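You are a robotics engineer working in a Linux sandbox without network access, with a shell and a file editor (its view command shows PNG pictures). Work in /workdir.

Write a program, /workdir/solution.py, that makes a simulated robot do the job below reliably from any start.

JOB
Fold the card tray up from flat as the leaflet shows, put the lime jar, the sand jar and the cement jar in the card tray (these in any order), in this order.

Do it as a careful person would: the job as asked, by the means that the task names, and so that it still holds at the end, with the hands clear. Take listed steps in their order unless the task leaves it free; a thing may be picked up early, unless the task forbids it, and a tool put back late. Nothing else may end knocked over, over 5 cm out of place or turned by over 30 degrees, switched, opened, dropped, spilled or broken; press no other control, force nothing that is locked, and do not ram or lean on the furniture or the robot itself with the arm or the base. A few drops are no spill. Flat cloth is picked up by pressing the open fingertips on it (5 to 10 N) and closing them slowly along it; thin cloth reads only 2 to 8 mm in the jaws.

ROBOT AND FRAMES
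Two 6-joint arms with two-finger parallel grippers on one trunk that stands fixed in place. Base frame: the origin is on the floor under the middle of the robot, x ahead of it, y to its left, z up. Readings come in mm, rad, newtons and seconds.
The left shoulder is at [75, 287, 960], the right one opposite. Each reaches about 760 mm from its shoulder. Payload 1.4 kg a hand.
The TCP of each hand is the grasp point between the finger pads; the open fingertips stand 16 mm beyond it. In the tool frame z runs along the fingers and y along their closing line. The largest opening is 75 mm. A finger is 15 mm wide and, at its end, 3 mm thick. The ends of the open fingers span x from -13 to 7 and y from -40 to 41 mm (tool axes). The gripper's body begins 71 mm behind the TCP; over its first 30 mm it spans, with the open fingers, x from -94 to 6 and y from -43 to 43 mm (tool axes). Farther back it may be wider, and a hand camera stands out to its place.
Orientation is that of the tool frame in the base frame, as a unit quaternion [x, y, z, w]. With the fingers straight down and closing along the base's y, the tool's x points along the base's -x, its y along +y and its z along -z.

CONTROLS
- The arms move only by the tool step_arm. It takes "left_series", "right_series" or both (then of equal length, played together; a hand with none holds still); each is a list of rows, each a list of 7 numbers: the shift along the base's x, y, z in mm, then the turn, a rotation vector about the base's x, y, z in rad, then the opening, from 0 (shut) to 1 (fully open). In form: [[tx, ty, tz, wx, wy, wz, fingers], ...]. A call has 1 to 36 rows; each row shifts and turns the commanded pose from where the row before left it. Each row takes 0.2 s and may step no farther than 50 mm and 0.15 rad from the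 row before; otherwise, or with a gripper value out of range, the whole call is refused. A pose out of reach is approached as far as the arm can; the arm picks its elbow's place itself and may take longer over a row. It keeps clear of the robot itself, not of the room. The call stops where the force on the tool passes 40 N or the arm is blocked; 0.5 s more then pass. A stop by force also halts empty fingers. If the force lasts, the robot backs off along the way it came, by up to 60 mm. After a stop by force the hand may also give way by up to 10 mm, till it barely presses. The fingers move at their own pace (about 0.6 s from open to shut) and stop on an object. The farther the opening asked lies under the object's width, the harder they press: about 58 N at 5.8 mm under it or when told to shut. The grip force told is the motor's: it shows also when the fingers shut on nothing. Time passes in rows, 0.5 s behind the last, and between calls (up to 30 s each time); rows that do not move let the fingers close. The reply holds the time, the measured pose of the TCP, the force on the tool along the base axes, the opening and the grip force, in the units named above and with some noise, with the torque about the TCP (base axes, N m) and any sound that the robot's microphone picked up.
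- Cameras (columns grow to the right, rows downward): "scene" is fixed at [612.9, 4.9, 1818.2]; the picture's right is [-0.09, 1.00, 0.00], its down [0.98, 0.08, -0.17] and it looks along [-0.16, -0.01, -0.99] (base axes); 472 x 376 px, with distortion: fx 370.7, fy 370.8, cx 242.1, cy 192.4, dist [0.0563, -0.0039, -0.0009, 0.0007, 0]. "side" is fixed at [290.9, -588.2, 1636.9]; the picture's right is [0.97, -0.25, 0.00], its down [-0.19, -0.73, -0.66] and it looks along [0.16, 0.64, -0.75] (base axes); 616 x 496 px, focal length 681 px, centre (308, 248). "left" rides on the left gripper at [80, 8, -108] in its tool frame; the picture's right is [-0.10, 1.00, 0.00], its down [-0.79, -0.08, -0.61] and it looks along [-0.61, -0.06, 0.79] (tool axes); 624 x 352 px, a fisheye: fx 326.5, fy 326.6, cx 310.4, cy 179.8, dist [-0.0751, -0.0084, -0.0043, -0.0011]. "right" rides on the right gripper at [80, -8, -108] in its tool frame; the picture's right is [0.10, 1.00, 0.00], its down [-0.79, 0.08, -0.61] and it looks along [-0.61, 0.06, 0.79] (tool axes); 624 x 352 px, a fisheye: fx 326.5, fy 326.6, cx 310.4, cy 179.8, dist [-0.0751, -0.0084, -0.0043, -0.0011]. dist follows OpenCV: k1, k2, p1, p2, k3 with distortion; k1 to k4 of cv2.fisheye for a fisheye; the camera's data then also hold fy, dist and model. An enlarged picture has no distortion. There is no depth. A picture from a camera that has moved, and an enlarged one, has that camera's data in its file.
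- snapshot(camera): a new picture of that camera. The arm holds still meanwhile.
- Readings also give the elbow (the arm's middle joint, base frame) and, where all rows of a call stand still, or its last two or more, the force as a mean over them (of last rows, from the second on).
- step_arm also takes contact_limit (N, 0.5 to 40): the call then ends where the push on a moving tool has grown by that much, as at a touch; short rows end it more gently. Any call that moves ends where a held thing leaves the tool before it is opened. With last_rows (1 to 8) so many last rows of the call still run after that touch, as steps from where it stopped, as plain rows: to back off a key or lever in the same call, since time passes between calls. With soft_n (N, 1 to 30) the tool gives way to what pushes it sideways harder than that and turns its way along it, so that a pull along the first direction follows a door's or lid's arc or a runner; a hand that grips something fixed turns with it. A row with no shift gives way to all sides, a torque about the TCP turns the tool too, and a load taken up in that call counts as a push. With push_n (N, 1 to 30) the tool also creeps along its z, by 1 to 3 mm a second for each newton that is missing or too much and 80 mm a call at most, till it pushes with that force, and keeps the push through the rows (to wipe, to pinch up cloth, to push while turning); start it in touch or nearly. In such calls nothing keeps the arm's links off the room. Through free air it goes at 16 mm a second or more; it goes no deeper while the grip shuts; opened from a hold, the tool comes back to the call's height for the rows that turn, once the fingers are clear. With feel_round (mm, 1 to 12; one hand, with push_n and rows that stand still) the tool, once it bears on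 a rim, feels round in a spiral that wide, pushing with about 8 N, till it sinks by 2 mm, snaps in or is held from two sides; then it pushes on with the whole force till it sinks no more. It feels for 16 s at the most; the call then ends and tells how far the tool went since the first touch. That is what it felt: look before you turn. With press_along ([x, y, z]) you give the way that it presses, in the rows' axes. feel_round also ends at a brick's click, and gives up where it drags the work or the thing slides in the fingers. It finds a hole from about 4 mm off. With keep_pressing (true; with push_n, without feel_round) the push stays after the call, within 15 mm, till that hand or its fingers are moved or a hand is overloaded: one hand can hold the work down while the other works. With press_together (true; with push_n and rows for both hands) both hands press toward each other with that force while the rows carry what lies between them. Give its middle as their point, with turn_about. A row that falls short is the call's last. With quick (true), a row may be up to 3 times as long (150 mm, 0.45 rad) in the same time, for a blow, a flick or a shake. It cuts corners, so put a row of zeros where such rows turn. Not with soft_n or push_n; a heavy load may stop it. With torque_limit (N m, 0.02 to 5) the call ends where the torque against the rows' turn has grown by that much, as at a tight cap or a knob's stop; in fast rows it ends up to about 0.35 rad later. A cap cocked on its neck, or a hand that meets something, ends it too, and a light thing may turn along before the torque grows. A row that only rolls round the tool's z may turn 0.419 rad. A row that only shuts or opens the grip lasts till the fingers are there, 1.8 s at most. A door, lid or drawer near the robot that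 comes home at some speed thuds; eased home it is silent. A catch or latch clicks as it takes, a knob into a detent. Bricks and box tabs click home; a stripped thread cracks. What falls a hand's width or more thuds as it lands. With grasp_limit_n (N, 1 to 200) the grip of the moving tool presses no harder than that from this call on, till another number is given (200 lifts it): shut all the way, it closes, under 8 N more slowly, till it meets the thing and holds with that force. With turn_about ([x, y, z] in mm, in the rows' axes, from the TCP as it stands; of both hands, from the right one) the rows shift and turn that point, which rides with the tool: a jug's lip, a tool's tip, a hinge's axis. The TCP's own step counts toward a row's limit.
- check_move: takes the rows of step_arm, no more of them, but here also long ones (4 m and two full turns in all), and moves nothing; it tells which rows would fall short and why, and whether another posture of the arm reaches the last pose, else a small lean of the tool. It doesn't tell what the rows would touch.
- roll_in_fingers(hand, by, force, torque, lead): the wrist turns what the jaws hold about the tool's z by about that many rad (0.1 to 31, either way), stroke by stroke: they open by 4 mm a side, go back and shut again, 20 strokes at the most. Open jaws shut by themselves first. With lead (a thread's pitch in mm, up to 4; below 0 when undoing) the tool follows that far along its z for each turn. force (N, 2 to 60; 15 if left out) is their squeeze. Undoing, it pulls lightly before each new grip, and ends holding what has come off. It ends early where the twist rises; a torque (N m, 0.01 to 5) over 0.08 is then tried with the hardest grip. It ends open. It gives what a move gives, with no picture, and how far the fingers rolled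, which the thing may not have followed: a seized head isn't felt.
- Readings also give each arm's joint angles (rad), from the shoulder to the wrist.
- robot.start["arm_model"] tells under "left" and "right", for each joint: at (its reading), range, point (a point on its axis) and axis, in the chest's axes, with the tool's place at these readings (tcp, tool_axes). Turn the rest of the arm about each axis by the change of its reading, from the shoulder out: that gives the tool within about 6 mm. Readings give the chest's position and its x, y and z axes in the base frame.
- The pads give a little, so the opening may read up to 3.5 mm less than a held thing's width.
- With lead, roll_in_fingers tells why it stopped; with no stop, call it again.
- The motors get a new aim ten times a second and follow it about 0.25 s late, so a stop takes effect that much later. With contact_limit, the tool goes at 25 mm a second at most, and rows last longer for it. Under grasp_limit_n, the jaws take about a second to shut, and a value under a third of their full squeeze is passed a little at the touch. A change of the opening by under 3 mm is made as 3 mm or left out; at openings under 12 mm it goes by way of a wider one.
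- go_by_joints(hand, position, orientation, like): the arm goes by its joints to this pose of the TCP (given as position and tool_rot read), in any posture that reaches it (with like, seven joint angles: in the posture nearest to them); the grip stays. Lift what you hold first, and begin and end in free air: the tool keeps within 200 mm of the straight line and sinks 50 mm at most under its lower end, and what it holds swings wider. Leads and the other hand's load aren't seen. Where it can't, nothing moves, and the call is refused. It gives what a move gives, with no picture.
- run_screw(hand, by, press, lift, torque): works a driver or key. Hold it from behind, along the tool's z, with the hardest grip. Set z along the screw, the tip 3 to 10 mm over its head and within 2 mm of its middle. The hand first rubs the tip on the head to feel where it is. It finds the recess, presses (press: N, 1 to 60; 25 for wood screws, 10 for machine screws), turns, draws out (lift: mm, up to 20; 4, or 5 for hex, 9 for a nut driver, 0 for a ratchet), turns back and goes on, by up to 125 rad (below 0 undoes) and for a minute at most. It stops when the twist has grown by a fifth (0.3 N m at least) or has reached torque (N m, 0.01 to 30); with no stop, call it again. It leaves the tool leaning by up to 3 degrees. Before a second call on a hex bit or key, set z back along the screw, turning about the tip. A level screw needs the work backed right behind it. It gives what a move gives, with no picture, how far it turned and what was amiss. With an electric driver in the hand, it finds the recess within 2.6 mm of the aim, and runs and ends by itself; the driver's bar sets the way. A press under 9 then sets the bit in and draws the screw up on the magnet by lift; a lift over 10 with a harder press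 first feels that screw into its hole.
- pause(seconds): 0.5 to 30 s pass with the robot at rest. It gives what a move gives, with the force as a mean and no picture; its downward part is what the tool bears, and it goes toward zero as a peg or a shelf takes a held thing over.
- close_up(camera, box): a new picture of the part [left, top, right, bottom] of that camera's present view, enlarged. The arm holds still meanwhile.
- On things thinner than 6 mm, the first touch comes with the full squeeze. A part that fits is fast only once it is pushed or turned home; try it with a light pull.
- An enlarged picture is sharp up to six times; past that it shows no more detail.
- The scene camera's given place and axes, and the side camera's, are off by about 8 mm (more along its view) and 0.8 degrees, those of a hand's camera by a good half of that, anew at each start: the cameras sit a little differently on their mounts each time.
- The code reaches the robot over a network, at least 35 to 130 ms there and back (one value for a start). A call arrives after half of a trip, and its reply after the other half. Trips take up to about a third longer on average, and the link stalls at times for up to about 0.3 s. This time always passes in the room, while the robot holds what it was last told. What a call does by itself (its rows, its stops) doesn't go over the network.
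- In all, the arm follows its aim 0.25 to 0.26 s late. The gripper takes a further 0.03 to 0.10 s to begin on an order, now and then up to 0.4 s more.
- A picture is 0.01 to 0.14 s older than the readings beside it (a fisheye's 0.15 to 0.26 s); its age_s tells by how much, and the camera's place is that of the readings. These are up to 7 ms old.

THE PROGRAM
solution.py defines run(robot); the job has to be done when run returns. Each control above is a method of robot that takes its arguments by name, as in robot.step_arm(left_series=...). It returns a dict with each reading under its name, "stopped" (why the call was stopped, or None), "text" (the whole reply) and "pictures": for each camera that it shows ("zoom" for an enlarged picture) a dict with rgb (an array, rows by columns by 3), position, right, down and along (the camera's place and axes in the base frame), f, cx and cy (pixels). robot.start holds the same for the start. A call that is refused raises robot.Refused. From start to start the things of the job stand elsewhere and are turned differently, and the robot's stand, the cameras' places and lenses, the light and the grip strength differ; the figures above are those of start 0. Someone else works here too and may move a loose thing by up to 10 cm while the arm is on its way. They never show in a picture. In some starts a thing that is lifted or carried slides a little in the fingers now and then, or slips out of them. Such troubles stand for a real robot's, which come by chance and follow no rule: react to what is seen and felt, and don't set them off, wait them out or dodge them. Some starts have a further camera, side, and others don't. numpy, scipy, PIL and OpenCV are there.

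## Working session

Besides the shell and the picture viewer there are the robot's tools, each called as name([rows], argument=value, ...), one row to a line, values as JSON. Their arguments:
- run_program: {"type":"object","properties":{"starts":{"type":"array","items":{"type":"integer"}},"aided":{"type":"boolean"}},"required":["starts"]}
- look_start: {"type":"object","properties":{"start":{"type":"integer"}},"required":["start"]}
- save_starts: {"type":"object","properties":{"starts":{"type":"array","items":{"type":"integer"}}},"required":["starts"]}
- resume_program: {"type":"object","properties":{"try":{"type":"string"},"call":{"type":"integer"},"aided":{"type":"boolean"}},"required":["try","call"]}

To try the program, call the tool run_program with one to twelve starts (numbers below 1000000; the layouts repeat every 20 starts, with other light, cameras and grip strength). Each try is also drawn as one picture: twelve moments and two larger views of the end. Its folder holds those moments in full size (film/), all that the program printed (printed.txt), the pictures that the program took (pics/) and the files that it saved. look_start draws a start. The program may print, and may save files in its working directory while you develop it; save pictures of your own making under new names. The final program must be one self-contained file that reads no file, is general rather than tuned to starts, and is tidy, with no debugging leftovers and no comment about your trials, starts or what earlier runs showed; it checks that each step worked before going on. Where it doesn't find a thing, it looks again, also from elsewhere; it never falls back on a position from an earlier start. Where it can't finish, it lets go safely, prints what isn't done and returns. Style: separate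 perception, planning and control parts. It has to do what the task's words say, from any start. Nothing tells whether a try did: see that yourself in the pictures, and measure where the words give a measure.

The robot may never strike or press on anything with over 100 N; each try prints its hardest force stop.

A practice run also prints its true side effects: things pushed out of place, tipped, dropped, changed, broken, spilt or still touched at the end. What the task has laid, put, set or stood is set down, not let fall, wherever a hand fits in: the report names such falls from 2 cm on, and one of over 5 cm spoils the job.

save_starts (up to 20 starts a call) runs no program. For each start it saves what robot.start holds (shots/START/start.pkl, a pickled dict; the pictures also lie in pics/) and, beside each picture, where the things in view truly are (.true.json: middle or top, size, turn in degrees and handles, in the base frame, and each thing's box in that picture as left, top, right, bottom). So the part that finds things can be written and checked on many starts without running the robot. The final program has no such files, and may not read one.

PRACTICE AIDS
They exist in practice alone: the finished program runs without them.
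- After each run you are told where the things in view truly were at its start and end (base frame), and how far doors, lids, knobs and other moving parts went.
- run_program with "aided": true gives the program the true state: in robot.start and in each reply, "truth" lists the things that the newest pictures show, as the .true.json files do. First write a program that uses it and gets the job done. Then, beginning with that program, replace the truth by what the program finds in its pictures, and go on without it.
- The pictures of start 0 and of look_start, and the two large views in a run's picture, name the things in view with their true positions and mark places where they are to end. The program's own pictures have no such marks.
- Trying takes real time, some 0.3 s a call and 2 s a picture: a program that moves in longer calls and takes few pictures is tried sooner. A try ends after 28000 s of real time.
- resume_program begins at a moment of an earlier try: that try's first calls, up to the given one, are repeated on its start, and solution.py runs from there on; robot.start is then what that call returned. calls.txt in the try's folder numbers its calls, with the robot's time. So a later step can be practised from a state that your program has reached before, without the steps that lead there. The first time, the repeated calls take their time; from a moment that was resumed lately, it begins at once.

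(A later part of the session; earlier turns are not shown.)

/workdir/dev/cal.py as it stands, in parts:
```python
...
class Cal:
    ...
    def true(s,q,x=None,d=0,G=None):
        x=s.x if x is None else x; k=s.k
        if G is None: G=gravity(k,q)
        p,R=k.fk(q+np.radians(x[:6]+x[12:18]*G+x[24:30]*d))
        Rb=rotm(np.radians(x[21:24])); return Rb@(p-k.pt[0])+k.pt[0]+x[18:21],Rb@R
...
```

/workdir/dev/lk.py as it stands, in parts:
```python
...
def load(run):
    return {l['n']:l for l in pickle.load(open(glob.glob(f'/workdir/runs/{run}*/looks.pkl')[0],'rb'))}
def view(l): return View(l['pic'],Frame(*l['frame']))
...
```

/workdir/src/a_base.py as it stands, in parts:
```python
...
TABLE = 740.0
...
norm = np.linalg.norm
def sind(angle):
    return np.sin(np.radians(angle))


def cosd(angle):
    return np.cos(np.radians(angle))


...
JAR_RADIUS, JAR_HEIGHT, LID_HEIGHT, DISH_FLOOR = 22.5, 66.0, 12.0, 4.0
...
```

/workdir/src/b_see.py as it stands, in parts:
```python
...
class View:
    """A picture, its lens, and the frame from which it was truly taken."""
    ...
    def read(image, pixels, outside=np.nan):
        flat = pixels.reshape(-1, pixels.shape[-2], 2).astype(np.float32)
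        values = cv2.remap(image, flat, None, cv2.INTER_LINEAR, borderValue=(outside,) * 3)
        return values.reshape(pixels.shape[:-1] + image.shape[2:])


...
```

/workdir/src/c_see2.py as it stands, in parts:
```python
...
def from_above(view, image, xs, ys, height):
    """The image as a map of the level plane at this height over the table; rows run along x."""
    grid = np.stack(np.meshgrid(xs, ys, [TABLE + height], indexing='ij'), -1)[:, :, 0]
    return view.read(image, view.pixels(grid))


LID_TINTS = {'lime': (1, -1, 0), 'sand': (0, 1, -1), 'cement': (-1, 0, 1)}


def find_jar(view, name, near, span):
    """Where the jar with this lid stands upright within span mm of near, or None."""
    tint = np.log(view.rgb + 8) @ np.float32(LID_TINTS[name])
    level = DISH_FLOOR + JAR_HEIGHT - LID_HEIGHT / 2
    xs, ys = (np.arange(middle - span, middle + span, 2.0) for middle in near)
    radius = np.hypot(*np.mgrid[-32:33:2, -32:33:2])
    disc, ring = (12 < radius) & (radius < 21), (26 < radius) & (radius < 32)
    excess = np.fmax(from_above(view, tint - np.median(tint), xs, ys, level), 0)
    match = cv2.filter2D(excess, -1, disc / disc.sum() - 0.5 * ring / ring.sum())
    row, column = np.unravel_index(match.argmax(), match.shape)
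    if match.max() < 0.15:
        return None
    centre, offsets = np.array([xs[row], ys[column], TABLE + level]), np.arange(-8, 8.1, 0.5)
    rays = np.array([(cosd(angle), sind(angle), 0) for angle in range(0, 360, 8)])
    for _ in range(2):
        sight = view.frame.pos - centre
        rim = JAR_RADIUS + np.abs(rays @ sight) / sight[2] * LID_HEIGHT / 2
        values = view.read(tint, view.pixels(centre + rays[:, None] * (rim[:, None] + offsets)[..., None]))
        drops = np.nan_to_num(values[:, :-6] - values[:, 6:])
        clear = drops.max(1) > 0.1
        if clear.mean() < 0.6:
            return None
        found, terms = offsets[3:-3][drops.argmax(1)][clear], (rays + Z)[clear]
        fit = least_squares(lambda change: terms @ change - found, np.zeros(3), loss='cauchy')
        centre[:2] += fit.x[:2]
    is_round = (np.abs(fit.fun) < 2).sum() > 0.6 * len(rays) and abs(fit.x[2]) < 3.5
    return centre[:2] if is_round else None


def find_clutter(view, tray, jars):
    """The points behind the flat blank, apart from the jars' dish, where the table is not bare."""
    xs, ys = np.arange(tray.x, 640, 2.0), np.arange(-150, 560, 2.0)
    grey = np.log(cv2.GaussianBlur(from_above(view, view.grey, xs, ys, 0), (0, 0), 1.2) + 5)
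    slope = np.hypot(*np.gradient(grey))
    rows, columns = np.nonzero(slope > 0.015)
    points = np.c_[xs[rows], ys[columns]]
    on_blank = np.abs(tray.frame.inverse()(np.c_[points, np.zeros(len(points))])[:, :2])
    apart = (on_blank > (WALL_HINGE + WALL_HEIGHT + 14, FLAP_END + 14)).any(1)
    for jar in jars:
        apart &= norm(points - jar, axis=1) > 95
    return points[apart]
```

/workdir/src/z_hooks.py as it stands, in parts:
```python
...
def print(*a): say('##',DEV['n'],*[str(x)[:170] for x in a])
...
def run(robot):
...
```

```bash
cd /workdir && sed -n '/== .* back wall/,/== .* right end/p' runs/065_start14/out.txt | grep -v "^##" | cut -c1-130 | grep -v "raise_wall l .*,1[3-9]\] d" | sed 's/ rbe=.*//' | head -90
```

```text
== 99 fold up the back wall t 110.3
L 102 [399,69,5]  | err [-1.3 -0.5 -0.2] 
 . 103 slide_nearer l [-20,0,17] d[0,0,0] F[-3,1,0] w59.0/0 | tray [1,0,0,0] 
 . 105 slide_nearer l [-20,-1,9] d[0,-1,6] F[1,-2,-12] w58.7/0 | tray [1,0,0,0] 
 . 106 slide_nearer l [-24,-1,14] d[-4,-1,-1] F[0,0,1] w59.0/0 | tray [1,-14,-2,0] 
L 109 [400,152,4]  | err [-0.4  1.1  0.1] 
L 112 [401,151,4]  | err [-0.2  0.1  0. ] 
 . 115 raise_wall l [60,-1,7] d[1,-1,4] F[3,0,-21] w70.2/0 | tray [0,0,0,0] 
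 . 116 pry_wall l [75,0,5] d[8,0,2] F[4,-3,-18] w53.3/2 | tray [1,1,0,0] 
 . 117 pry_wall l [69,-2,5] d[2,-2,2] F[4,-1,-3] w70.6/0 | tray [0,0,0,0] 
 . 118 pry_wall l [69,0,12] d[0,0,0] F[-2,2,1] w70.9/0 | tray [0,0,0,0] 
L 121 [401,149,3]  | err [ 0.1 -2.  -0.1] 
 . 124 raise_wall l [61,-1,6] d[2,-1,3] F[1,2,-21] w70.2/0 | tray [0,2,0,0] 
 . 125 pry_wall l [75,-1,5] d[8,-1,2] F[-3,2,-19] w53.6/7 | tray [1,2,0,0] 
 . 126 pry_wall l [71,-2,8] d[4,-2,5] F[-3,1,-17] w53.3/8 | tray [1,3,0,0] B=32
 . 127 pry_wall l [69,0,7] d[2,0,4] F[2,-2,-6] w69.8/0 | tray [0,2,0,0] B=12
 . 128 pry_wall l [69,0,4] d[2,0,1] F[6,-3,-4] w70.2/0 | tray [0,2,0,0] B=12
 . 129 pry_wall l [69,1,9] d[-1,1,-3] F[1,1,0] w70.2/0 | tray [0,2,0,0] B=12
L 133 [400,150,3] B=13 | err [-0.5 -0.9 -0.2] B=12
 . 134 raise_wall l [61,-1,20] d[2,-1,3] F[1,1,-1] w70.2/0 | tray [1,1,0,0] B=12
 . 136 raise_wall l [62,-2,6] d[3,-2,3] F[1,1,-19] w69.8/0 | tray [1,1,0,0] B=12
 . 137 pry_wall l [76,-2,5] d[9,-2,2] F[-5,3,-16] w54.0/14 | tray [3,1,0,0] B=12
 . 139 pry_wall l [71,-4,10] d[4,-4,7] F[-2,1,-14] w52.6/13 | tray [3,1,0,0] B=53
 . 140 pry_wall l [69,-1,7] d[2,-1,4] F[2,-1,-5] w69.1/0 | tray [2,1,0,0] B=26
 . 141 pry_wall l [69,-1,5] d[2,-1,2] F[7,-3,-4] w69.5/0 | tray [2,1,0,0] B=25
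 . 142 pry_wall l [70,2,11] d[1,2,-1] F[5,-1,0] w69.5/0 | tray [2,1,0,0] B=25
L 146 [402,149,3] B=26 | err [ 0.2 -1.8 -0.2] B=25
 . 149 raise_wall l [59,-2,7] d[0,-2,4] F[4,0,-19] w69.1/0 | tray [0,2,0,0] B=25
 . 150 pry_wall l [74,-2,5] d[7,-2,2] F[-1,1,-14] w50.0/13 | tray [2,3,0,0] B=25
 . 152 pry_wall l [70,-3,10] d[3,-3,7] F[1,1,-14] w47.2/11 | tray [2,3,0,0] B=69
 . 153 pry_wall l [68,-1,8] d[1,-1,5] F[0,0,-5] w69.5/0 | tray [2,3,0,0] B=36
 . 154 pry_wall l [68,-1,5] d[1,-1,2] F[8,-4,-4] w69.8/0 | tray [2,3,0,0] B=36
 . 155 pry_wall l [68,1,14] d[0,1,2] F[1,1,1] w69.8/0 | tray [2,3,0,0] B=36
L 158 [403,149,3] B=36 | err [-0.5 -2.9 -0.4] B=36
 . 161 raise_wall l [60,-1,6] d[1,-1,3] F[6,-2,-18] w69.1/0 | tray [1,3,0,0] B=36
 . 162 gather_wall l [72,-2,6] d[10,-2,3] F[-3,2,-13] w50.4/0 | tray [4,2,0,0] B=34
 . 163 gather_wall l [78,-1,5] d[-9,-1,4] F[3,-1,-14] w2.5/30 | tray [9,2,0,0] B=82
 . 164 gather_wall l [70,-1,10] d[4,-1,7] F[-3,1,-11] w2.9/32 | tray [4,4,-1,1] B=110
 . 165 gather_wall l [69,1,5] d[3,1,1] F[7,-4,-4] w2.2/30 | tray [4,4,-1,0] B=82
 . 166 gather_wall l [75,0,7] d[-6,0,-1] F[6,-2,0] w56.5/0 | tray [-1,4,-1,0] B=59
 . 167 gather_wall l [81,-1,77] d[0,-1,-1] F[6,-2,1] w56.5/0 | tray [-1,4,-1,0] B=59
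L 170 [402,152,2] B=60 | err [-0.1 -1.3 -0.1] B=59
 . 171 take_wall l [79,-1,76] d[0,-1,1] F[0,1,-2] w62.3/0 | tray [0,1,0,0] B=59
 . 173 take_wall l [77,0,43] d[-1,0,-1] F[0,0,-1] w62.3/0 | tray [0,1,0,0] B=59
 . 174 take_wall l [67,1,28] d[0,1,2] F[-2,0,-1] w2.2/50 | tray [1,3,0,0] B=90
 . 175 carry l [66,1,28] d[0,1,1] F[0,-1,-1] w2.2/50 | tray [0,4,0,0] B=90
 . 176 carry l [66,-2,27] d[-1,-2,2] F[-3,2,-2] w2.2/50 | tray [-1,-1,1,0] B=89
 . 178 fold_wall l [47,-3,18] d[2,-3,6] F[1,2,-11] w2.2/51 | tray [3,-1,1,0] B=154
 . 179 fold_wall l [70,-1,27] d[3,-1,2] F[5,-1,-1] w2.2/50 | tray [5,-1,1,0] B=91
 . 180 release l [70,0,29] d[4,0,3] F[0,0,-1] w2.2/50 | tray [4,0,1,1] B=90
 . 181 release l [68,0,27] d[2,0,2] F[0,-1,0] w50.0/0 | tray [4,0,1,0] B=86
 . 182 release l [67,1,125] d[1,1,-1] F[0,1,2] w50.0/0 | tray [4,0,1,0] B=86
L 185 [404,164,0] B=87
== 185 fold up the front wall t 262.6
L 188 [402,166,0] B=87
 . 191 raise_wall l [-60,-1,6] d[-1,-1,3] F[-4,0,-21] w68.4/0 | tray [2,-1,1,0] B=86
 . 192 pry_wall l [-69,-2,5] d[-2,-2,2] F[0,1,-19] w54.7/10 | tray [1,-1,1,0] B=86
 . 193 pry_wall l [-68,1,6] d[-1,1,3] F[4,0,-16] w54.4/13 | tray [1,-1,1,0] F=34 B=86
 . 194 pry_wall l [-68,0,6] d[-1,0,3] F[-2,1,-5] w69.1/0 | tray [1,-1,1,0] F=12 B=86
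 . 195 pry_wall l [-68,0,6] d[-1,0,3] F[-3,3,-4] w69.5/0 | tray [1,-1,1,0] F=12 B=86
 . 196 pry_wall l [-67,0,13] d[1,0,1] F[-1,0,0] w69.5/0 | tray [1,-1,1,0] F=12 B=86
L 199 [401,167,0] F=11 B=87
 . 202 raise_wall l [-60,-1,6] d[-1,-1,3] F[-4,2,-19] w69.1/0 | tray [2,-2,0,0] F=12 B=86
 . 203 pry_wall l [-69,-2,5] d[-2,-2,2] F[0,2,-19] w56.2/13 | tray [0,-2,0,0] F=12 B=86
 . 205 pry_wall l [-70,1,7] d[-3,1,4] F[2,1,-14] w52.9/10 | tray [0,-2,0,0] F=54 B=86
 . 206 pry_wall l [-70,0,6] d[-3,0,3] F[-1,1,-5] w69.8/0 | tray [0,-2,0,0] F=25 B=86
 . 207 pry_wall l [-68,0,6] d[-1,0,3] F[-2,1,-4] w70.2/0 | tray [0,-2,0,0] F=25 B=86
 . 208 pry_wall l [-70,1,12] d[-2,1,0] F[-2,1,3] w70.2/0 | tray [0,-2,0,0] F=25 B=86
L 211 [400,165,0] F=21 B=87
 . 214 raise_wall l [-60,-1,6] d[-1,-1,3] F[-4,0,-20] w69.8/0 | tray [1,-1,0,0] F=25 B=86
 . 215 pry_wall l [-70,-1,5] d[-3,-1,2] F[1,0,-17] w49.7/14 | tray [-2,-1,0,0] F=26 B=86
 . 217 pry_wall l [-68,1,8] d[-1,1,5] F[-2,1,-14] w43.9/9 | tray [-2,-1,0,0] F=72 B=86
 . 218 pry_wall l [-68,0,6] d[-1,0,3] F[-6,2,-4] w69.8/0 | tray [0,-1,0,0] F=38 B=86
 . 219 pry_wall l [-67,0,6] d[0,0,3] F[-3,3,-2] w70.2/0 | tray [0,-1,0,0] F=38 B=86
 . 220 pry_wall l [-69,2,11] d[-2,2,-1] F[0,0,1] w70.2/0 | tray [-1,-1,0,0] F=38 B=86
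L 223 [398,166,0] F=35 B=87
 . 226 raise_wall l [-59,-2,6] d[0,-2,3] F[-4,2,-16] w69.8/0 | tray [1,-1,0,0] F=38 B=86
 . 227 gather_wall l [-67,0,5] d[-5,0,2] F[3,1,-16] w54.4/0 | tray [-2,-1,-1,0] F=37 B=86
  ! STOP 228 stopped in row 1 (left hand): the force on the tool passed its limit at 40 N (the readings are from after the 
 . 228 gather_wall l [-90,1,4] d[0,0,0] F[0,0,-1] w42.1/0 | tray [-2,-1,-1,0] F=40 B=86
L 234 [395,167,0] F=37 B=87
 . 237 raise_wall l [-59,-2,7] d[0,-2,4] F[-3,0,-16] w69.1/0 | tray [2,-2,-1,0] F=38 B=86
 . 238 gather_wall l [-67,0,5] d[-5,0,2] F[3,1,-15] w49.7/0 | tray [-2,-2,0,0] F=36 B=86
  ! STOP 239 stopped in row 1 (left hand): the force on the tool passed its limit at 40 N (the readings are from after the 
 . 239 gather_wall l [-88,0,4] d[0,0,0] F[1,-1,0] w28.8/3 | tray [-7,-3,-1,0] F=56 B=86
L 245 [391,164,0] F=37 B=86
 . 248 raise_wall l [-60,-2,6] d[-1,-2,3] F[-4,0,-18] w69.5/0 | tray [2,-2,1,0] F=38 B=86
 . 249 gather_wall l [-68,-1,5] d[-6,-1,2] F[4,1,-16] w50.0/0 | tray [-2,-1,0,0] F=37 B=86
  ! STOP 250 stopped in row 1 (left hand): the force on the tool passed its limit at 40 N (the readings are from after the 
 . 250 gather_wall l [-85,1,5] d[0,0,0] F[3,0,-2] w23.8/4 | tray [-5,-2,0,0] F=61 B=85
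```

```bash
cd /workdir && sed -n '/== .* back wall/,/== .* front wall/p' runs/065_start11/out.txt | cut -c1-130 | grep -v "raise_wall l .*,1[3-9]\] d" | sed 's/ rbe=.*//' | head -90
```

```text
== 99 fold up the back wall t 109.0
L 102 [468,134,-1]  | err [-1.5 -0.3 -0.2] 
 . 103 slide_nearer l [-20,1,17] d[0,1,0] F[-1,0,0] w59.0/0 | tray [1,0,0,0] 
 . 105 slide_nearer l [-22,2,9] d[-2,2,6] F[-1,0,-12] w58.9/0 | tray [1,0,0,0] 
 . 106 slide_nearer l [-22,-2,16] d[-2,-2,1] F[0,-1,1] w59.0/0 | tray [18,-13,0,0] 
L 109 [429,154,-1]  | err [-0.4  2.2 -0.2] 
L 113 [429,151,-1]  | err [-1.  -0.7 -0.5] 
L 116 [428,151,-1]  | err [-1.1 -0.7 -0.4] 
 . 117 slide_nearer l [-19,2,16] d[1,2,-1] F[-1,0,-1] w59.0/0 | tray [1,1,0,0] 
 . 119 slide_nearer l [-20,1,9] d[0,1,6] F[-1,0,-12] w58.9/0 | tray [1,1,0,0] 
 . 120 slide_nearer l [-20,0,13] d[0,0,-2] F[0,0,2] w59.0/0 | tray [11,-9,-1,0] 
L 123 [422,157,-1]  | err [-0.5  1.5  0.5] 
L 126 [422,155,-1]  | err [-0.7 -0.4  0.4] 
 . 127 slide_nearer l [-21,0,17] d[-1,0,0] F[-1,0,-1] w59.0/0 | tray [1,0,0,0] 
 . 129 slide_nearer l [-20,0,8] d[0,0,5] F[-1,0,-12] w58.9/0 | tray [1,0,0,0] 
 . 130 slide_nearer l [-20,-1,13] d[0,-1,-2] F[0,0,0] w59.0/0 | tray [10,-8,0,0] 
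L 133 [420,159,-1]  | err [-1.2  2.2  0.4] 
L 136 [420,158,-1]  | err [-1.5  1.3  0.3] 
 . 139 raise_wall l [63,-1,9] d[4,-1,6] F[9,-3,-21] w69.9/0 | tray [2,-1,0,0] 
 . 140 pry_wall l [74,-2,8] d[7,-2,5] F[3,0,-20] w54.7/10 | tray [3,-1,0,0] 
 . 141 pry_wall l [73,-3,9] d[6,-3,6] F[-4,0,-15] w54.2/15 | tray [3,-1,0,0] B=33
 . 142 pry_wall l [69,-2,6] d[2,-2,3] F[2,0,-5] w69.8/0 | tray [1,-1,0,0] B=13
 . 143 pry_wall l [61,2,-5] d[-6,2,-8] F[5,-1,1] w70.1/0 | tray [6,-2,0,0] B=13
 . 144 pry_wall l [61,2,11] d[0,2,-1] F[-3,2,1] w70.1/0 | tray [6,-2,0,0] B=13
L 148 [423,153,-1] B=11 | err [-2.2 -2.5  0.1] B=13
 . 149 raise_wall l [67,-2,26] d[8,-2,9] F[-8,4,0] w70.1/0 | tray [2,3,0,0] B=13
 . 152 raise_wall l [61,-1,9] d[2,-1,6] F[9,-2,-20] w69.3/0 | tray [2,3,0,0] B=13
 . 153 pry_wall l [74,-1,8] d[7,-1,5] F[1,0,-20] w54.9/15 | tray [3,3,0,0] B=13
 . 155 pry_wall l [73,-2,10] d[6,-2,7] F[-2,0,-13] w52.5/10 | tray [3,3,0,0] B=55
 . 156 pry_wall l [69,-1,6] d[2,-1,3] F[3,-1,-6] w69.4/0 | tray [1,3,0,0] B=27
 . 157 pry_wall l [60,2,-6] d[-7,2,-9] F[-4,3,-1] w69.6/0 | tray [7,0,0,0] B=26
 . 158 pry_wall l [57,1,9] d[-3,1,-3] F[-4,1,1] w69.6/0 | tray [8,0,0,0] B=26
L 162 [429,153,-1] B=27 | err [-0.9 -1.   0.2] B=26
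 . 163 raise_wall l [58,2,22] d[-1,2,5] F[-7,3,3] w69.6/0 | tray [1,1,0,0] B=26
 . 167 raise_wall l [53,1,10] d[-6,1,7] F[8,-1,-16] w69.0/0 | tray [1,1,0,0] B=26
 . 168 pry_wall l [72,1,7] d[5,1,4] F[3,0,-14] w49.4/13 | tray [2,0,0,0] B=26
 . 170 pry_wall l [71,1,10] d[4,1,7] F[1,0,-14] w45.1/12 | tray [2,0,0,0] B=71
 . 171 pry_wall l [66,1,7] d[-1,1,4] F[2,-2,-4] w69.4/0 | tray [0,0,0,0] B=37
 . 172 pry_wall l [64,0,-5] d[-3,0,-8] F[6,-3,-2] w69.4/0 | tray [15,-4,0,0] B=37
## 172 raising a wall: the left arm does not reach that far
L 180 [430,150,-1] B=36 | err [-2.1 -1.2  0.1] B=36
## 180 fold up the back wall: the left arm does not reach that far
L 187 [432,151,-1] B=37 | err [-0.7 -0.6  0.4] B=36?
L 190 [432,151,-1] B=37 | err [-1.  -0.4  0.2] B=36
 . 191 slide_nearer l [-22,3,17] d[-2,3,0] F[0,0,-1] w59.5/0 | tray [1,0,0,0] B=36
 . 193 slide_nearer l [-21,0,8] d[-1,0,5] F[-1,0,-13] w59.4/0 | tray [1,0,0,0] B=36
 . 194 slide_nearer l [-20,0,16] d[0,0,1] F[0,0,1] w59.5/0 | tray [14,-9,0,0] B=36
L 197 [424,156,-1] B=36 | err [-1.3  0.6  0.1] B=36
L 200 [425,156,-1] B=37 | err [-1.   0.5  0.1] B=36
 . 201 slide_nearer l [-20,1,16] d[0,1,-1] F[4,-1,-2] w59.5/0 | tray [1,-1,0,0] B=36
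 . 203 slide_nearer l [-23,1,8] d[-3,1,5] F[1,-2,-13] w59.4/0 | tray [1,-1,0,0] B=36
 . 204 slide_nearer l [-20,-1,16] d[0,-1,1] F[2,-1,0] w59.5/0 | tray [11,-8,0,0] B=36
L 207 [422,158,-2] B=36 | err [-0.9  1.1 -0.1] B=36
L 210 [421,157,-2] B=36 | err [-1.2  0.4 -0.2] B=36
 . 211 slide_nearer l [-20,-2,19] d[0,-2,2] F[0,-1,-3] w59.5/0 | tray [1,0,0,0] B=36
 . 213 slide_nearer l [-20,0,8] d[0,0,5] F[-2,2,-14] w59.4/0 | tray [1,0,0,0] B=36
 . 214 slide_nearer l [-21,1,13] d[-1,1,-2] F[0,0,2] w59.5/0 | tray [10,-7,0,0] B=36
L 217 [421,160,-2] B=36 | err [-0.4  2.4  0. ] B=36
L 220 [420,159,-2] B=36 | err [-1.3  1.1 -0.1] B=36
 . 223 raise_wall l [63,-2,8] d[4,-2,5] F[9,-3,-15] w70.1/0 | tray [1,-1,0,0] B=36
 . 224 gather_wall l [73,-4,7] d[11,-4,4] F[-4,1,-15] w50.2/0 | tray [5,-2,0,0] B=36
 . 225 gather_wall l [80,-3,6] d[-7,-3,5] F[4,-1,-14] w2.4/30 | tray [12,-2,0,0] B=83
 . 226 gather_wall l [72,-3,14] d[7,-3,10] F[-3,1,-9] w2.7/31 | tray [6,0,-1,3] F=3 B=110
 . 227 gather_wall l [72,-1,4] d[5,-1,1] F[6,-2,-2] w2.4/29 | tray [6,-1,-1,0] B=82
 . 228 gather_wall l [86,-1,12] d[5,-1,4] F[-4,2,0] w56.0/0 | tray [1,0,-1,0] B=59
## 228 raising a wall: the left arm does not reach that far
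L 235 [421,159,-2] B=60 | err [-0.9  0.2  0.1] B=59
 . 236 take_wall l [81,-1,81] d[3,-1,6] F[4,-2,-1] w62.1/0 | tray [1,0,0,0] B=59
 . 239 take_wall l [77,1,41] d[-2,1,-2] F[-3,2,-1] w62.1/0 | tray [1,0,0,0] B=59
 . 240 take_wall l [70,-1,29] d[4,-1,3] F[-4,1,-1] w2.1/56 | tray [5,0,0,0] B=90
 . 241 carry l [70,-1,29] d[4,-1,2] F[-2,-1,-1] w2.1/56 | tray [5,0,0,0] B=89
 . 242 carry l [70,-2,28] d[4,-2,3] F[-2,2,-3] w2.1/56 | tray [4,-3,-1,0] B=90
 . 244 fold_wall l [50,-5,16] d[5,-5,4] F[0,2,-9] w2.2/56 | tray [4,-4,-1,0] B=152
 . 245 fold_wall l [74,-3,29] d[7,-3,4] F[8,-2,-4] w1.9/56 | tray [8,-4,0,0] B=91
 . 246 release l [73,-2,29] d[7,-2,4] F[-2,3,-1] w1.9/56 | tray [8,-4,0,0] B=91
 . 247 release l [69,-1,25] d[3,-1,-1] F[1,1,0] w50.2/0 | tray [8,-4,0,0] B=86
 . 248 release l [70,2,123] d[3,2,-2] F[4,-2,2] w50.2/0 | tray [8,-4,0,0] B=86
L 252 [419,162,0] B=87
== 252 fold up the front wall t 343.1
```

```bash
cd /workdir && sed -n '/== .* jars in/,$p' runs/065_start11/out.txt | cut -c1-110 | sed 's/| tray.*//; s/ F=.*//' | head -70; ls runs/065_start11/pics | tail -12; cat dev/mont.py
```

```text
== 461 put the jars in the tray t 754.4
 . 462 release r [-64,-75,8] d[2,0,-1] F[2,3,-2] w1.9/56 
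 . 463 release r [-65,-75,6] d[1,-1,-3] F[0,0,0] w50.2/0 
 . 464 release r [-61,-73,109] d[5,2,0] F[2,1,2] w50.2/0 
L 471 [416,60,0]
 . 473 take_jar r [160,-179,117] d[-3,-1,3] F[4,1,0] w67.2/0 
J 475 lime [612,-118] [4.2 0.7]
 . 476 take_jar r [187,-178,79] d[1,0,0] F[10,4,1] w67.2/0 
J 478 lime [613,-121] [ 5.2 -1.9]
 . 479 take_jar r [205,-182,47] d[2,-1,-1] F[9,3,0] w67.2/0 
 . 480 take_jar r [208,-182,48] d[4,-1,0] F[-2,0,-2] w43.2/56 
## 480 put the jars in the tray: the right arm does not reach that far
L 490 [416,60,0]
L 493 [416,60,0]
 . 495 take_jar r [159,-180,112] d[-3,-3,-2] F[9,4,2] w69.0/0 
J 497 lime [612,-119] [ 3.8 -0.3]
 . 498 take_jar r [185,-176,79] d[0,2,0] F[9,4,0] w69.0/0 
J 500 lime [613,-121] [ 4.4 -2.1]
 . 501 take_jar r [204,-181,49] d[1,-1,2] F[8,3,0] w69.0/0 
 . 502 take_jar r [204,-181,49] d[2,-1,1] F[2,1,0] w43.8/55 
 . 503 move_jar r [195,-186,116] d[-7,-5,-16] F[-5,-1,2] w43.8/56 
 . 504 move_jar r [-8,52,128] d[-2,-3,-4] F[8,8,2] w43.8/55 
L 506 [414,56,0]
 . 507 set_jar_down r [-6,56,128] d[0,0,-4] F[-4,-4,0] w43.8/56 
 . 509 set_jar_down r [-7,56,69] d[-1,0,5] F[0,-1,0] w43.8/56 
 . 510 set_jar_down r [-7,55,46] d[-1,0,3] F[-1,0,-1] w43.8/56 
 . 511 set_jar_down r [-7,55,46] d[-1,0,3] F[0,0,0] w63.8/0 
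 . 512 set_jar_down r [-3,58,122] d[3,2,6] F[2,1,1] w63.8/0 
L 520 [416,60,0]
 . 522 take_jar r [184,-256,117] d[1,1,4] F[9,3,1] w69.8/0 
J 524 sand [632,-198] [4.5 0.1]
 . 525 take_jar r [205,-258,78] d[-1,-1,-1] F[11,3,1] w69.8/0 
J 527 sand [634,-202] [ 6.2 -3.7]
 . 528 take_jar r [223,-260,46] d[-1,1,-1] F[6,1,0] w69.8/0 
 . 529 take_jar r [225,-260,48] d[1,1,1] F[1,-1,0] w43.4/56 
 . 530 move_jar r [213,-261,115] d[-11,0,-17] F[10,1,3] w43.4/56 
 . 531 move_jar r [-7,-45,126] d[-1,-1,-5] F[-1,-1,1] w43.4/56 
L 533 [414,56,0]
 . 534 set_jar_down r [-7,-45,128] d[-1,0,-3] F[-2,-2,2] w43.4/56 
 . 536 set_jar_down r [-8,-46,68] d[-2,-1,3] F[0,-1,0] w43.4/56 
 . 537 set_jar_down r [-9,-46,46] d[-3,-2,3] F[0,0,0] w43.4/56 
 . 538 set_jar_down r [-9,-46,47] d[-3,-2,3] F[0,-1,0] w64.3/0 
 . 539 set_jar_down r [-5,-42,125] d[1,2,8] F[-2,-1,0] w64.3/0 
L 546 [415,60,0]
 . 548 take_jar r [206,-364,110] d[0,0,2] F[-5,1,0] w67.4/0 
J 551 cement [654,-271] [7.6 6.2]
 . 552 take_jar r [230,-341,76] d[0,0,-1] F[12,-1,0] w67.4/0 
J 555 cement None 
## 555 put the jars in the tray: the hand does not see the cement jar
L 564 [416,59,0]
L 567 [416,59,0]
 . 569 take_jar r [202,-367,105] d[-2,-4,-2] F[9,-2,1] w69.0/0 
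J 571 cement None 
## 571 put the jars in the tray: the hand does not see the cement jar
FAILED put the jars in the tray
603_right.json
603_right.png
607_right.json
607_right.png
616_zoom.json
616_zoom.png
619_zoom.json
619_zoom.png
620_scene.json
620_scene.png
623_right.json
623_right.png
import sys,cv2,numpy as np
def mont(files,out,cols=3,scale=1.0):
    ims=[cv2.imread(f) for f in files]
    H=max(i.shape[0] for i in ims);W=max(i.shape[1] for i in ims)
    ims=[cv2.copyMakeBorder(i,0,H-i.shape[0],0,W-i.shape[1],0) for i in ims]
    for f,i in zip(files,ims): cv2.putText(i,f.split('/')[-1][:-4],(5,20),0,0.6,(0,0,255),2)
    while len(ims)%cols: ims.append(np.zeros_like(ims[0]))
    m=np.vstack([np.hstack(ims[r:r+cols]) for r in range(0,len(ims),cols)])
    if scale!=1: m=cv2.resize(m,None,fx=scale,fy=scale,interpolation=cv2.INTER_AREA if scale<1 else cv2.INTER_CUBIC)
    cv2.imwrite(out,m)
if __name__=='__main__':
    mont(sys.argv[3:],'/workdir/pics/m.png',int(sys.argv[1]),float(sys.argv[2]))
```

```bash
cd /workdir && python3 dev/mont.py 2 1.0 runs/065_start11/pics/{603_right,607_right,623_right,620_scene}.png; cat dev/t22.py | head -40
```

```text
exec(open('dev/lk.py').read().split("if __name__")[0])
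def pic(f):
    p=json.load(open(f[:-4]+'.json')); p['rgb']=cv2.imread(f)[...,::-1]; return p
if __name__=='__main__':
  for n in(314,316,326,328,343,345,365,367):
    v=View(pic(f'runs/063_start7/pics/{n}_right.png')); print(n,[(lambda p:None if p is None else np.round(p-c).astype(int).tolist())(find_jar(v,k,c,140)) for k,c in(('cement',(412,-196)),('sand',(330,-194)),('lime',(248,-192)))])
```

View /workdir/pics/m.png

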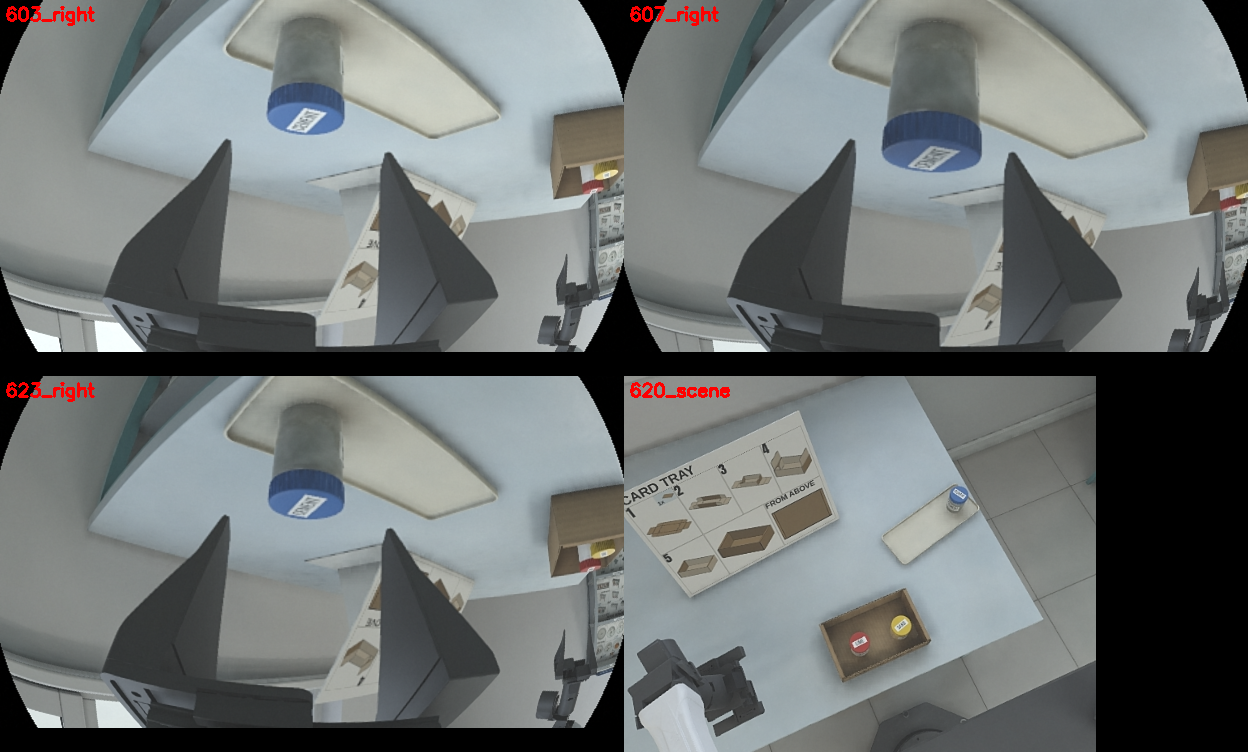

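```bash
cd /workdir && cp -r src src_065 && python3 - <<'E'
import re
def sub(f,a,b):
    s=open('src/'+f).read(); assert s.count(a)==1,(f,a,s.count(a)); open('src/'+f,'w').write(s.replace(a,b))
s=open('src/c_see2.py').read()
i=s.index("LID_TINTS ="); j=s.index("def find_clutter")
s=s[:i]+'''LID_TINTS = {'lime': (1, -1, 0), 'sand': (0, 1, -1), 'cement': (-1, 0, 1)}
LID_RIMS = np.array([(JAR_RADIUS * cosd(angle), JAR_RADIUS * sind(angle), JAR_HEIGHT - depth)
                     for depth in (0, LID_HEIGHT) for angle in range(0, 360, 6)])


def fit_lid(view, tint, foot):
    """Fits an upright jar's foot to its lid's outline; gives it and the share of that which fits."""
    first = foot
    for reach in (0.45, 0.25, 0.15):
        pixels = view.pixels(foot + LID_RIMS)
        hull = cv2.convexHull(pixels.astype(np.float32), returnPoints=False)[:, 0]
        rim, spots, size = LID_RIMS[hull], pixels[hull], np.ptp(pixels, axis=0).max() / 2
        normals = (np.roll(spots, -1, 0) - np.roll(spots, 1, 0))[:, ::-1] * (1, -1)
        normals /= norm(normals, axis=1, keepdims=True)
        offsets = np.linspace(-1, 1, 41) * (reach * size + 2)
        values = np.nan_to_num(view.read(tint, spots[:, None] + offsets[:, None] * normals[:, None]))
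        drops = np.maximum(0, values[:, :-1] - values[:, 1:])
        near_peak = np.abs(offsets[:-1] - offsets[drops.argmax(1), None]) < 2
        weights = (drops * near_peak) ** 2 + 1e-12
        edge = spots + normals * (weights @ (offsets[:-1] + offsets[1:]) / 2 / weights.sum(1))[:, None]
        clear = (drops * near_peak).sum(1) > 0.1

        def residuals(at):
            misfit = ((view.pixels(at + rim) - edge) * normals).sum(1)
            return np.r_[misfit * clear, (at - first) / (30, 30, 2)]

        fit = least_squares(residuals, foot, loss='soft_l1')
        foot = fit.x
    return foot, np.mean(clear & (np.abs(fit.fun[:-3]) < 1 + size / 40))


def find_jar(view, name, near, span):
    """The foot of the jar with this lid, if it stands upright within span mm of near, or None."""
    tint = np.log(view.rgb + 8) @ np.float32(LID_TINTS[name])
    xs, ys = (np.arange(middle - span, middle + span, 2.0) for middle in near[:2])
    radius = np.hypot(*np.mgrid[-32:33:2, -32:33:2])
    disc, ring = (12 < radius) & (radius < 21), (26 < radius) & (radius < 32)
    level = DISH_FLOOR + JAR_HEIGHT - LID_HEIGHT / 2
    excess = np.fmax(from_above(view, tint - np.median(tint), xs, ys, level), 0)
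    match = cv2.filter2D(excess, -1, disc / disc.sum() - 0.5 * ring / ring.sum())
    row, column = np.unravel_index(match.argmax(), match.shape)
    if match.max() < 0.15:
        return None
    foot, share = fit_lid(view, tint, np.array([xs[row], ys[column], TABLE + DISH_FLOOR]))
    return foot if share > 0.6 and abs(foot[2] - TABLE - DISH_FLOOR) < 15 else None


'''+s[j:]
open('src/c_see2.py','w').write(s)
E
cat dev/lk.py | head -12; cat dev/t18.py; cat runs/065_start11/pics/603_right.json | head -c 600; grep -n "jar" shots/0/pics/*scene.true.json | head -5
```

```text
import sys,pickle,json,glob,time
exec(''.join(open('/workdir/src/'+f).read() for f in('a_base.py','b_see.py','c_see2.py')))
def load(run):
    return {l['n']:l for l in pickle.load(open(glob.glob(f'/workdir/runs/{run}*/looks.pkl')[0],'rb'))}
def view(l): return View(l['pic'],Frame(*l['frame']))
def draw(l,got='got',card=False):
    v=view(l); im=np.ascontiguousarray(v.rgb[...,::-1].astype(np.uint8))
    if card: im=cv2.cvtColor((v.cardness*127+127).astype(np.uint8),cv2.COLOR_GRAY2BGR)
    for t,c in((l['true'],(0,255,0)),(l['got'] if got=='got' else got and vars(got),(0,0,255))):
        if t:
            for p in contour(v,Tray(**t))[2]:
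                if np.abs(p).max()<2000: cv2.circle(im,tuple(np.round(p).astype(int).tolist()),1,c,-1)
import sys,pickle,json,glob,time
src=''.join(open('/workdir/src/'+f).read() for f in('a_base.py','b_see.py','c_see2.py'))
src=src.replace("    is_round =","    global DBG; DBG=(match.max(),clear.mean(),(np.abs(fit.fun)<2).sum()/len(rays),fit.x[2])\n    is_round =")
exec(src)
for i in range(20):
    st=pickle.load(open(f'/workdir/shots/{i}/start.pkl','rb'))
    T={t['name']:t for f in glob.glob(f'/workdir/shots/{i}/pics/*.true.json') for t in json.load(open(f))['things']}
    for cam in('scene','right'):
      v=View(st['pictures'][cam]); o=''
      for n in LID_TINTS:
        DBG=(0,0,0,0); c=T[n+' jar']['centre'][:2]
        p=find_jar(v,n,(430,-30),370) if cam=='scene' else find_jar(v,n,c,140)
        o+=f" | {n[:2]} {'----' if p is None else np.round(p-c).astype(int)} %.2f %.2f %.2f %.1f"%DBG
      if cam=='scene' or '[' in o: print(i,cam[0],o)
{"position": [526.2, -406.5, 892.2], "right": [-0.7408, 0.6715, -0.0157], "down": [0.1657, 0.2053, 0.9645], "along": [0.651, 0.7119, -0.2634], "f": 326.5, "cx": 310.4, "cy": 179.8, "fy": 326.6, "dist": [-0.0751, -0.0084, -0.0043, -0.0011], "model": "fisheye", "age_s": 0.174}1:{"time_s": 0.0, "things": [{"name": "card tray", "centre": [418.0, 129.0, 741.0], "size": [216.0, 133.0, 3.0], "yaw": -87.0, "tilt": 0, "foot_top_z": [740.0, 743.0], "box": [249, 165, 324, 213]}, {"name": "lime jar", "centre": [477.0, -167.0, 777.0], "size": [45.0, 45.0, 66.0], "yaw": -102.0, "tilt": 0, "foot_top_z": [744.0, 810.0], "box": [173, 188, 192, 208]}, {"name": "card tray inside", "top": [422.0, 129.0, 743.0], "size": [172.0, 106.0], "yaw": -87.0}, {"name": "sand jar", "centre": [557.0, -183.0, 777.0], "size": [45.0, 45.0, 66.0], "yaw": -102.0,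 "tilt": 0, "foot_top_z": [744.0, 810.0], "box": [164, 217, 184, 234]}, {"name": "cement jar", "centre": [637.0, -199.0, 777.0], "size": [45.0, 45.0, 66.0], "yaw": -102.0, "tilt": 0, "foot_top_z": [744.0, 810.0], "box": [154, 247, 175, 264]}, {"name": "card tray front wall", "centre": [322.0, 124.0, 741.0], "moves": "turns", "axis": [-0.05, 1.0, 0.0], "pivot": [352.0, 125.0, 741.0], "now": 0.0, "shut_open": [90.0, 0.0], "box": [251, 146, 323, 167]}, {"name": "card tray right front ear", "centre": [331.0, -11.0, 741.0], "handles": [[336.0, -35.0, 741.0]], "moves": "turns", "axis": [-1.0, -0.05, 0.0], "pivot": [327.0, 19.0, 741.0], "now": 0.0, "shut_open": [90.0, 0.0], "box": [231, 147, 252, 165]}, {"name": "card tray left front ear", "centre": [317.0, 258.0, 741.0], "handles": [[320.0, 283.0, 741.0]], "moves": "turns", "axis": [1.0, 0.05, 0.0], "pivot": [316.0, 228.0, 741.0], "now": 0.0, "shut_open": [90.0, 0.0], "box": [322, 149, 343, 167]}, {"name": "card tray right outer wall", "centre": [425.0, -9.0, 741.0], "moves": "turns", "axis": [-1.0, -0.05, 0.0], "pivot": [424.0, 20.0, 741.0], "now": 0.0, "shut_open": [90.0, 0.0], "box": [229, 164, 250, 210]}, {"name": "card tray left outer wall", "centre": [411.0, 266.0, 741.0], "moves": "turns", "axis": [1.0, 0.05, 0.0], "pivot": [412.0, 237.0, 741.0], "now": 0.0, "shut_open": [90.0, 0.0], "box": [324, 167, 344, 213]}, {"name": "card tray right wall top", "centre": [427.0, -41.0, 741.0], "moves": "turns", "axis": [-1.0, -0.05, 0.0], "pivot": [427.0, -38.0, 741.0], "now": 0.0, "shut_open": [90.0, 0.0], "box": [227, 166, 231, 209]}, {"name": "card tray left wall top", "centre": [409.0, 298.0, 741.0], "moves": "turns", "axis": [1.0, 0.05, 0.0], "pivot": [409.0, 295.0, 741.0], "now": 0.0, "shut_open": [90.0, 0.0], "box": [343, 169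, 346, 213]}, {"name": "card tray right inner wall", "centre": [428.0, -73.0, 741.0], "handles": [[429.0, -94.0, 741.0]], "moves": "turns", "axis": [-1.0, -0.05, 0.0], "pivot": [427.0, -44.0, 741.0], "now": 0.0, "shut_open": [90.0, 0.0], "box": [207, 166, 228, 209]}, {"name": "card tray back wall", "centre": [514.0, 133.0, 741.0], "moves": "turns", "axis": [0.05, -1.0, 0.0], "pivot": [484.0, 132.0, 741.0], "now": 0.0, "shut_open": [90.0, 0.0], "box": [249, 210, 323, 232]}, {"name": "card tray left inner wall", "centre": [408.0, 330.0, 741.0], "handles": [[406.0, 351.0, 741.0]], "moves": "turns", "axis": [1.0, 0.05, 0.0], "pivot": [409.0, 301.0, 741.0], "now": 0.0, "shut_open": [90.0, 0.0], "box": [346, 169, 366, 213]}, {"name": "card tray right back ear", "centre": [519.0, -1.0, 741.0], "handles": [[516.0, -26.0, 741.0]], "moves": "turns", "axis": [-1.0, -0.05, 0.0], "pivot": [520.0, 29.0, 741.0], "now": 0.0, "shut_open": [90.0, 0.0], "box": [228, 210, 250, 230]}]}
```

```bash
cd /workdir && cat > dev/t23.py <<'E'
import sys,pickle,json,glob,time
src=''.join(open('/workdir/src/'+f).read() for f in('a_base.py','b_see.py','c_see2.py'))
src=src.replace("    return foot if share","    global DBG; DBG=(match.max(),share,foot[2]-744)\n    return foot if share")
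exec(src)
def pic(f):
    p=json.load(open(f[:-4]+'.json')); p['rgb']=cv2.imread(f)[...,::-1]; return p
E=[]
for i in range(20):
    st=pickle.load(open(f'/workdir/shots/{i}/start.pkl','rb'))
    T={t['name']:t for f in glob.glob(f'/workdir/shots/{i}/pics/*.true.json') for t in json.load(open(f))['things']}
    v=View(st['pictures']['scene']); o=''
    for n in LID_TINTS:
        DBG=(0,0,0); c=T[n+' jar']['centre'][:2]
        p=find_jar(v,n,(430,-30),370)
        o+=f" | {n[:2]} {'----' if p is None else np.round(p[:2]-c).astype(int)} %.2f %.2f"%DBG[:2]
    if '--' in o or i<3: print(i,o)
ims=[]
for run,J in(('065_start11',dict(lime=(606,-118),sand=(626,-198),cement=(646,-278))),('063_start7',dict(cement=(412,-196),sand=(330,-194),lime=(248,-192)))):
  fs=sorted(glob.glob(f'runs/{run}/pics/*_right.png')); fs=[f for f in fs if int(f.split('/')[-1][:3])>(520 if '11' in run[4:] else 312)]
  for f in fs:
    v=View(pic(f)); o=''; im=cv2.imread(f)
    for n,c in J.items():
        DBG=(0,0,0); p=find_jar(v,n,c,140)
        o+=f" | {n[:2]} {'----' if p is None else np.round(p[:2]-c).astype(int)} %.2f %.2f %.1f"%DBG
        if p is not None:
            for q in v.pixels(p+LID_RIMS): cv2.circle(im,tuple(np.round(q).astype(int).tolist()),0,(0,255,0),-1)
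    print(f[-13:-4],o); ims.append(im[:230,120:500])
cv2.imwrite('pics/m.png',np.vstack([np.hstack(ims[k:k+4]) for k in (0,4,8)]))
E
python3 dev/t23.py
```

```text
0  | li [ -7 -10] 0.46 1.00 | sa [ -7 -10] 0.44 1.00 | ce [ -6 -10] 0.45 1.00
1  | li [29 -5] 0.45 1.00 | sa [29 -5] 0.42 1.00 | ce [28 -5] 0.49 1.00
2  | li [8 0] 0.48 1.00 | sa [ 8 -1] 0.46 1.00 | ce ---- 0.36 0.58
3  | li [1 0] 0.30 0.87 | sa ---- 0.21 0.58 | ce [1 2] 0.43 1.00
10  | li [  7 -15] 0.47 1.00 | sa [  5 -16] 0.44 1.00 | ce ---- 0.00 0.00
527_right  | li [ 0 -5] 0.38 1.00 -0.1 | sa [-4 -6] 0.34 1.00 -0.2 | ce [-9 -6] 0.38 1.00 0.4
530_right  | li [ 0 -6] 0.37 1.00 0.9 | sa [-4 -7] 0.35 1.00 0.7 | ce [-9 -6] 0.42 0.98 1.0
549_right  | li [ 0 -5] 0.37 1.00 -0.0 | sa [-4 -6] 0.34 1.00 -0.1 | ce [-8 -6] 0.39 1.00 0.5
552_right  | li [ 0 -6] 0.37 1.00 1.0 | sa [-4 -7] 0.36 1.00 0.7 | ce [-9 -7] 0.42 1.00 0.9
576_right  | li ---- 0.00 0.00 0.0 | sa [-1 -4] 0.37 1.00 -0.7 | ce [-4 -5] 0.33 1.00 -0.6
579_right  | li ---- 0.00 0.00 0.0 | sa [ 0 -5] 0.37 1.00 0.5 | ce [-5 -6] 0.35 1.00 0.6
603_right  | li ---- 0.00 0.00 0.0 | sa ---- 0.00 0.00 0.0 | ce [ 1 -2] 0.40 1.00 -2.4
607_right  | li ---- 0.00 0.00 0.0 | sa ---- 0.00 0.00 0.0 | ce [ 0 -3] 0.33 0.98 -1.0
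623_right  | li ---- 0.00 0.00 0.0 | sa ---- 0.00 0.00 0.0 | ce [ 1 -2] 0.39 1.00 -2.5
314_right  | ce [-4  0] 0.33 1.00 11.8 | sa [-3  2] 0.43 0.98 11.6 | li ---- 0.34 0.56 -10.1
316_right  | ce [-5 -1] 0.33 0.98 10.8 | sa [-4  1] 0.40 1.00 11.0 | li ---- 0.24 0.23 -41.6
326_right  | ce [-3  1] 0.33 1.00 11.9 | sa [-3  3] 0.43 1.00 11.6 | li ---- 0.35 0.48 -14.1
328_right  | ce [-5 -1] 0.33 1.00 9.8 | sa [-4  1] 0.40 1.00 9.9 | li ---- 0.24 0.48 -24.1
333_right  | ce ---- 0.00 0.00 0.0 | sa ---- 0.00 0.00 0.0 | li ---- 0.00 0.00 0.0
343_right  | ce ---- 0.00 0.00 0.0 | sa [-3  5] 0.39 1.00 10.5 | li [-3  8] 0.44 0.97 10.7
345_right  | ce ---- 0.00 0.00 0.0 | sa [-4  4] 0.36 1.00 9.6 | li [-4  7] 0.42 1.00 10.3
350_right  | ce ---- 0.00 0.00 0.0 | sa ---- 0.00 0.00 0.0 | li ---- 0.00 0.00 0.0
365_right  | ce ---- 0.00 0.00 0.0 | sa [-7  5] 0.40 0.98 10.1 | li [-3  9] 0.44 0.97 10.4
367_right  | ce ---- 0.00 0.00 0.0 | sa [-8  2] 0.35 0.97 9.5 | li [-4  6] 0.42 1.00 10.2
372_right  | ce ---- 0.00 0.00 0.0 | sa ---- 0.00 0.00 0.0 | li ---- 0.00 0.00 0.0
```

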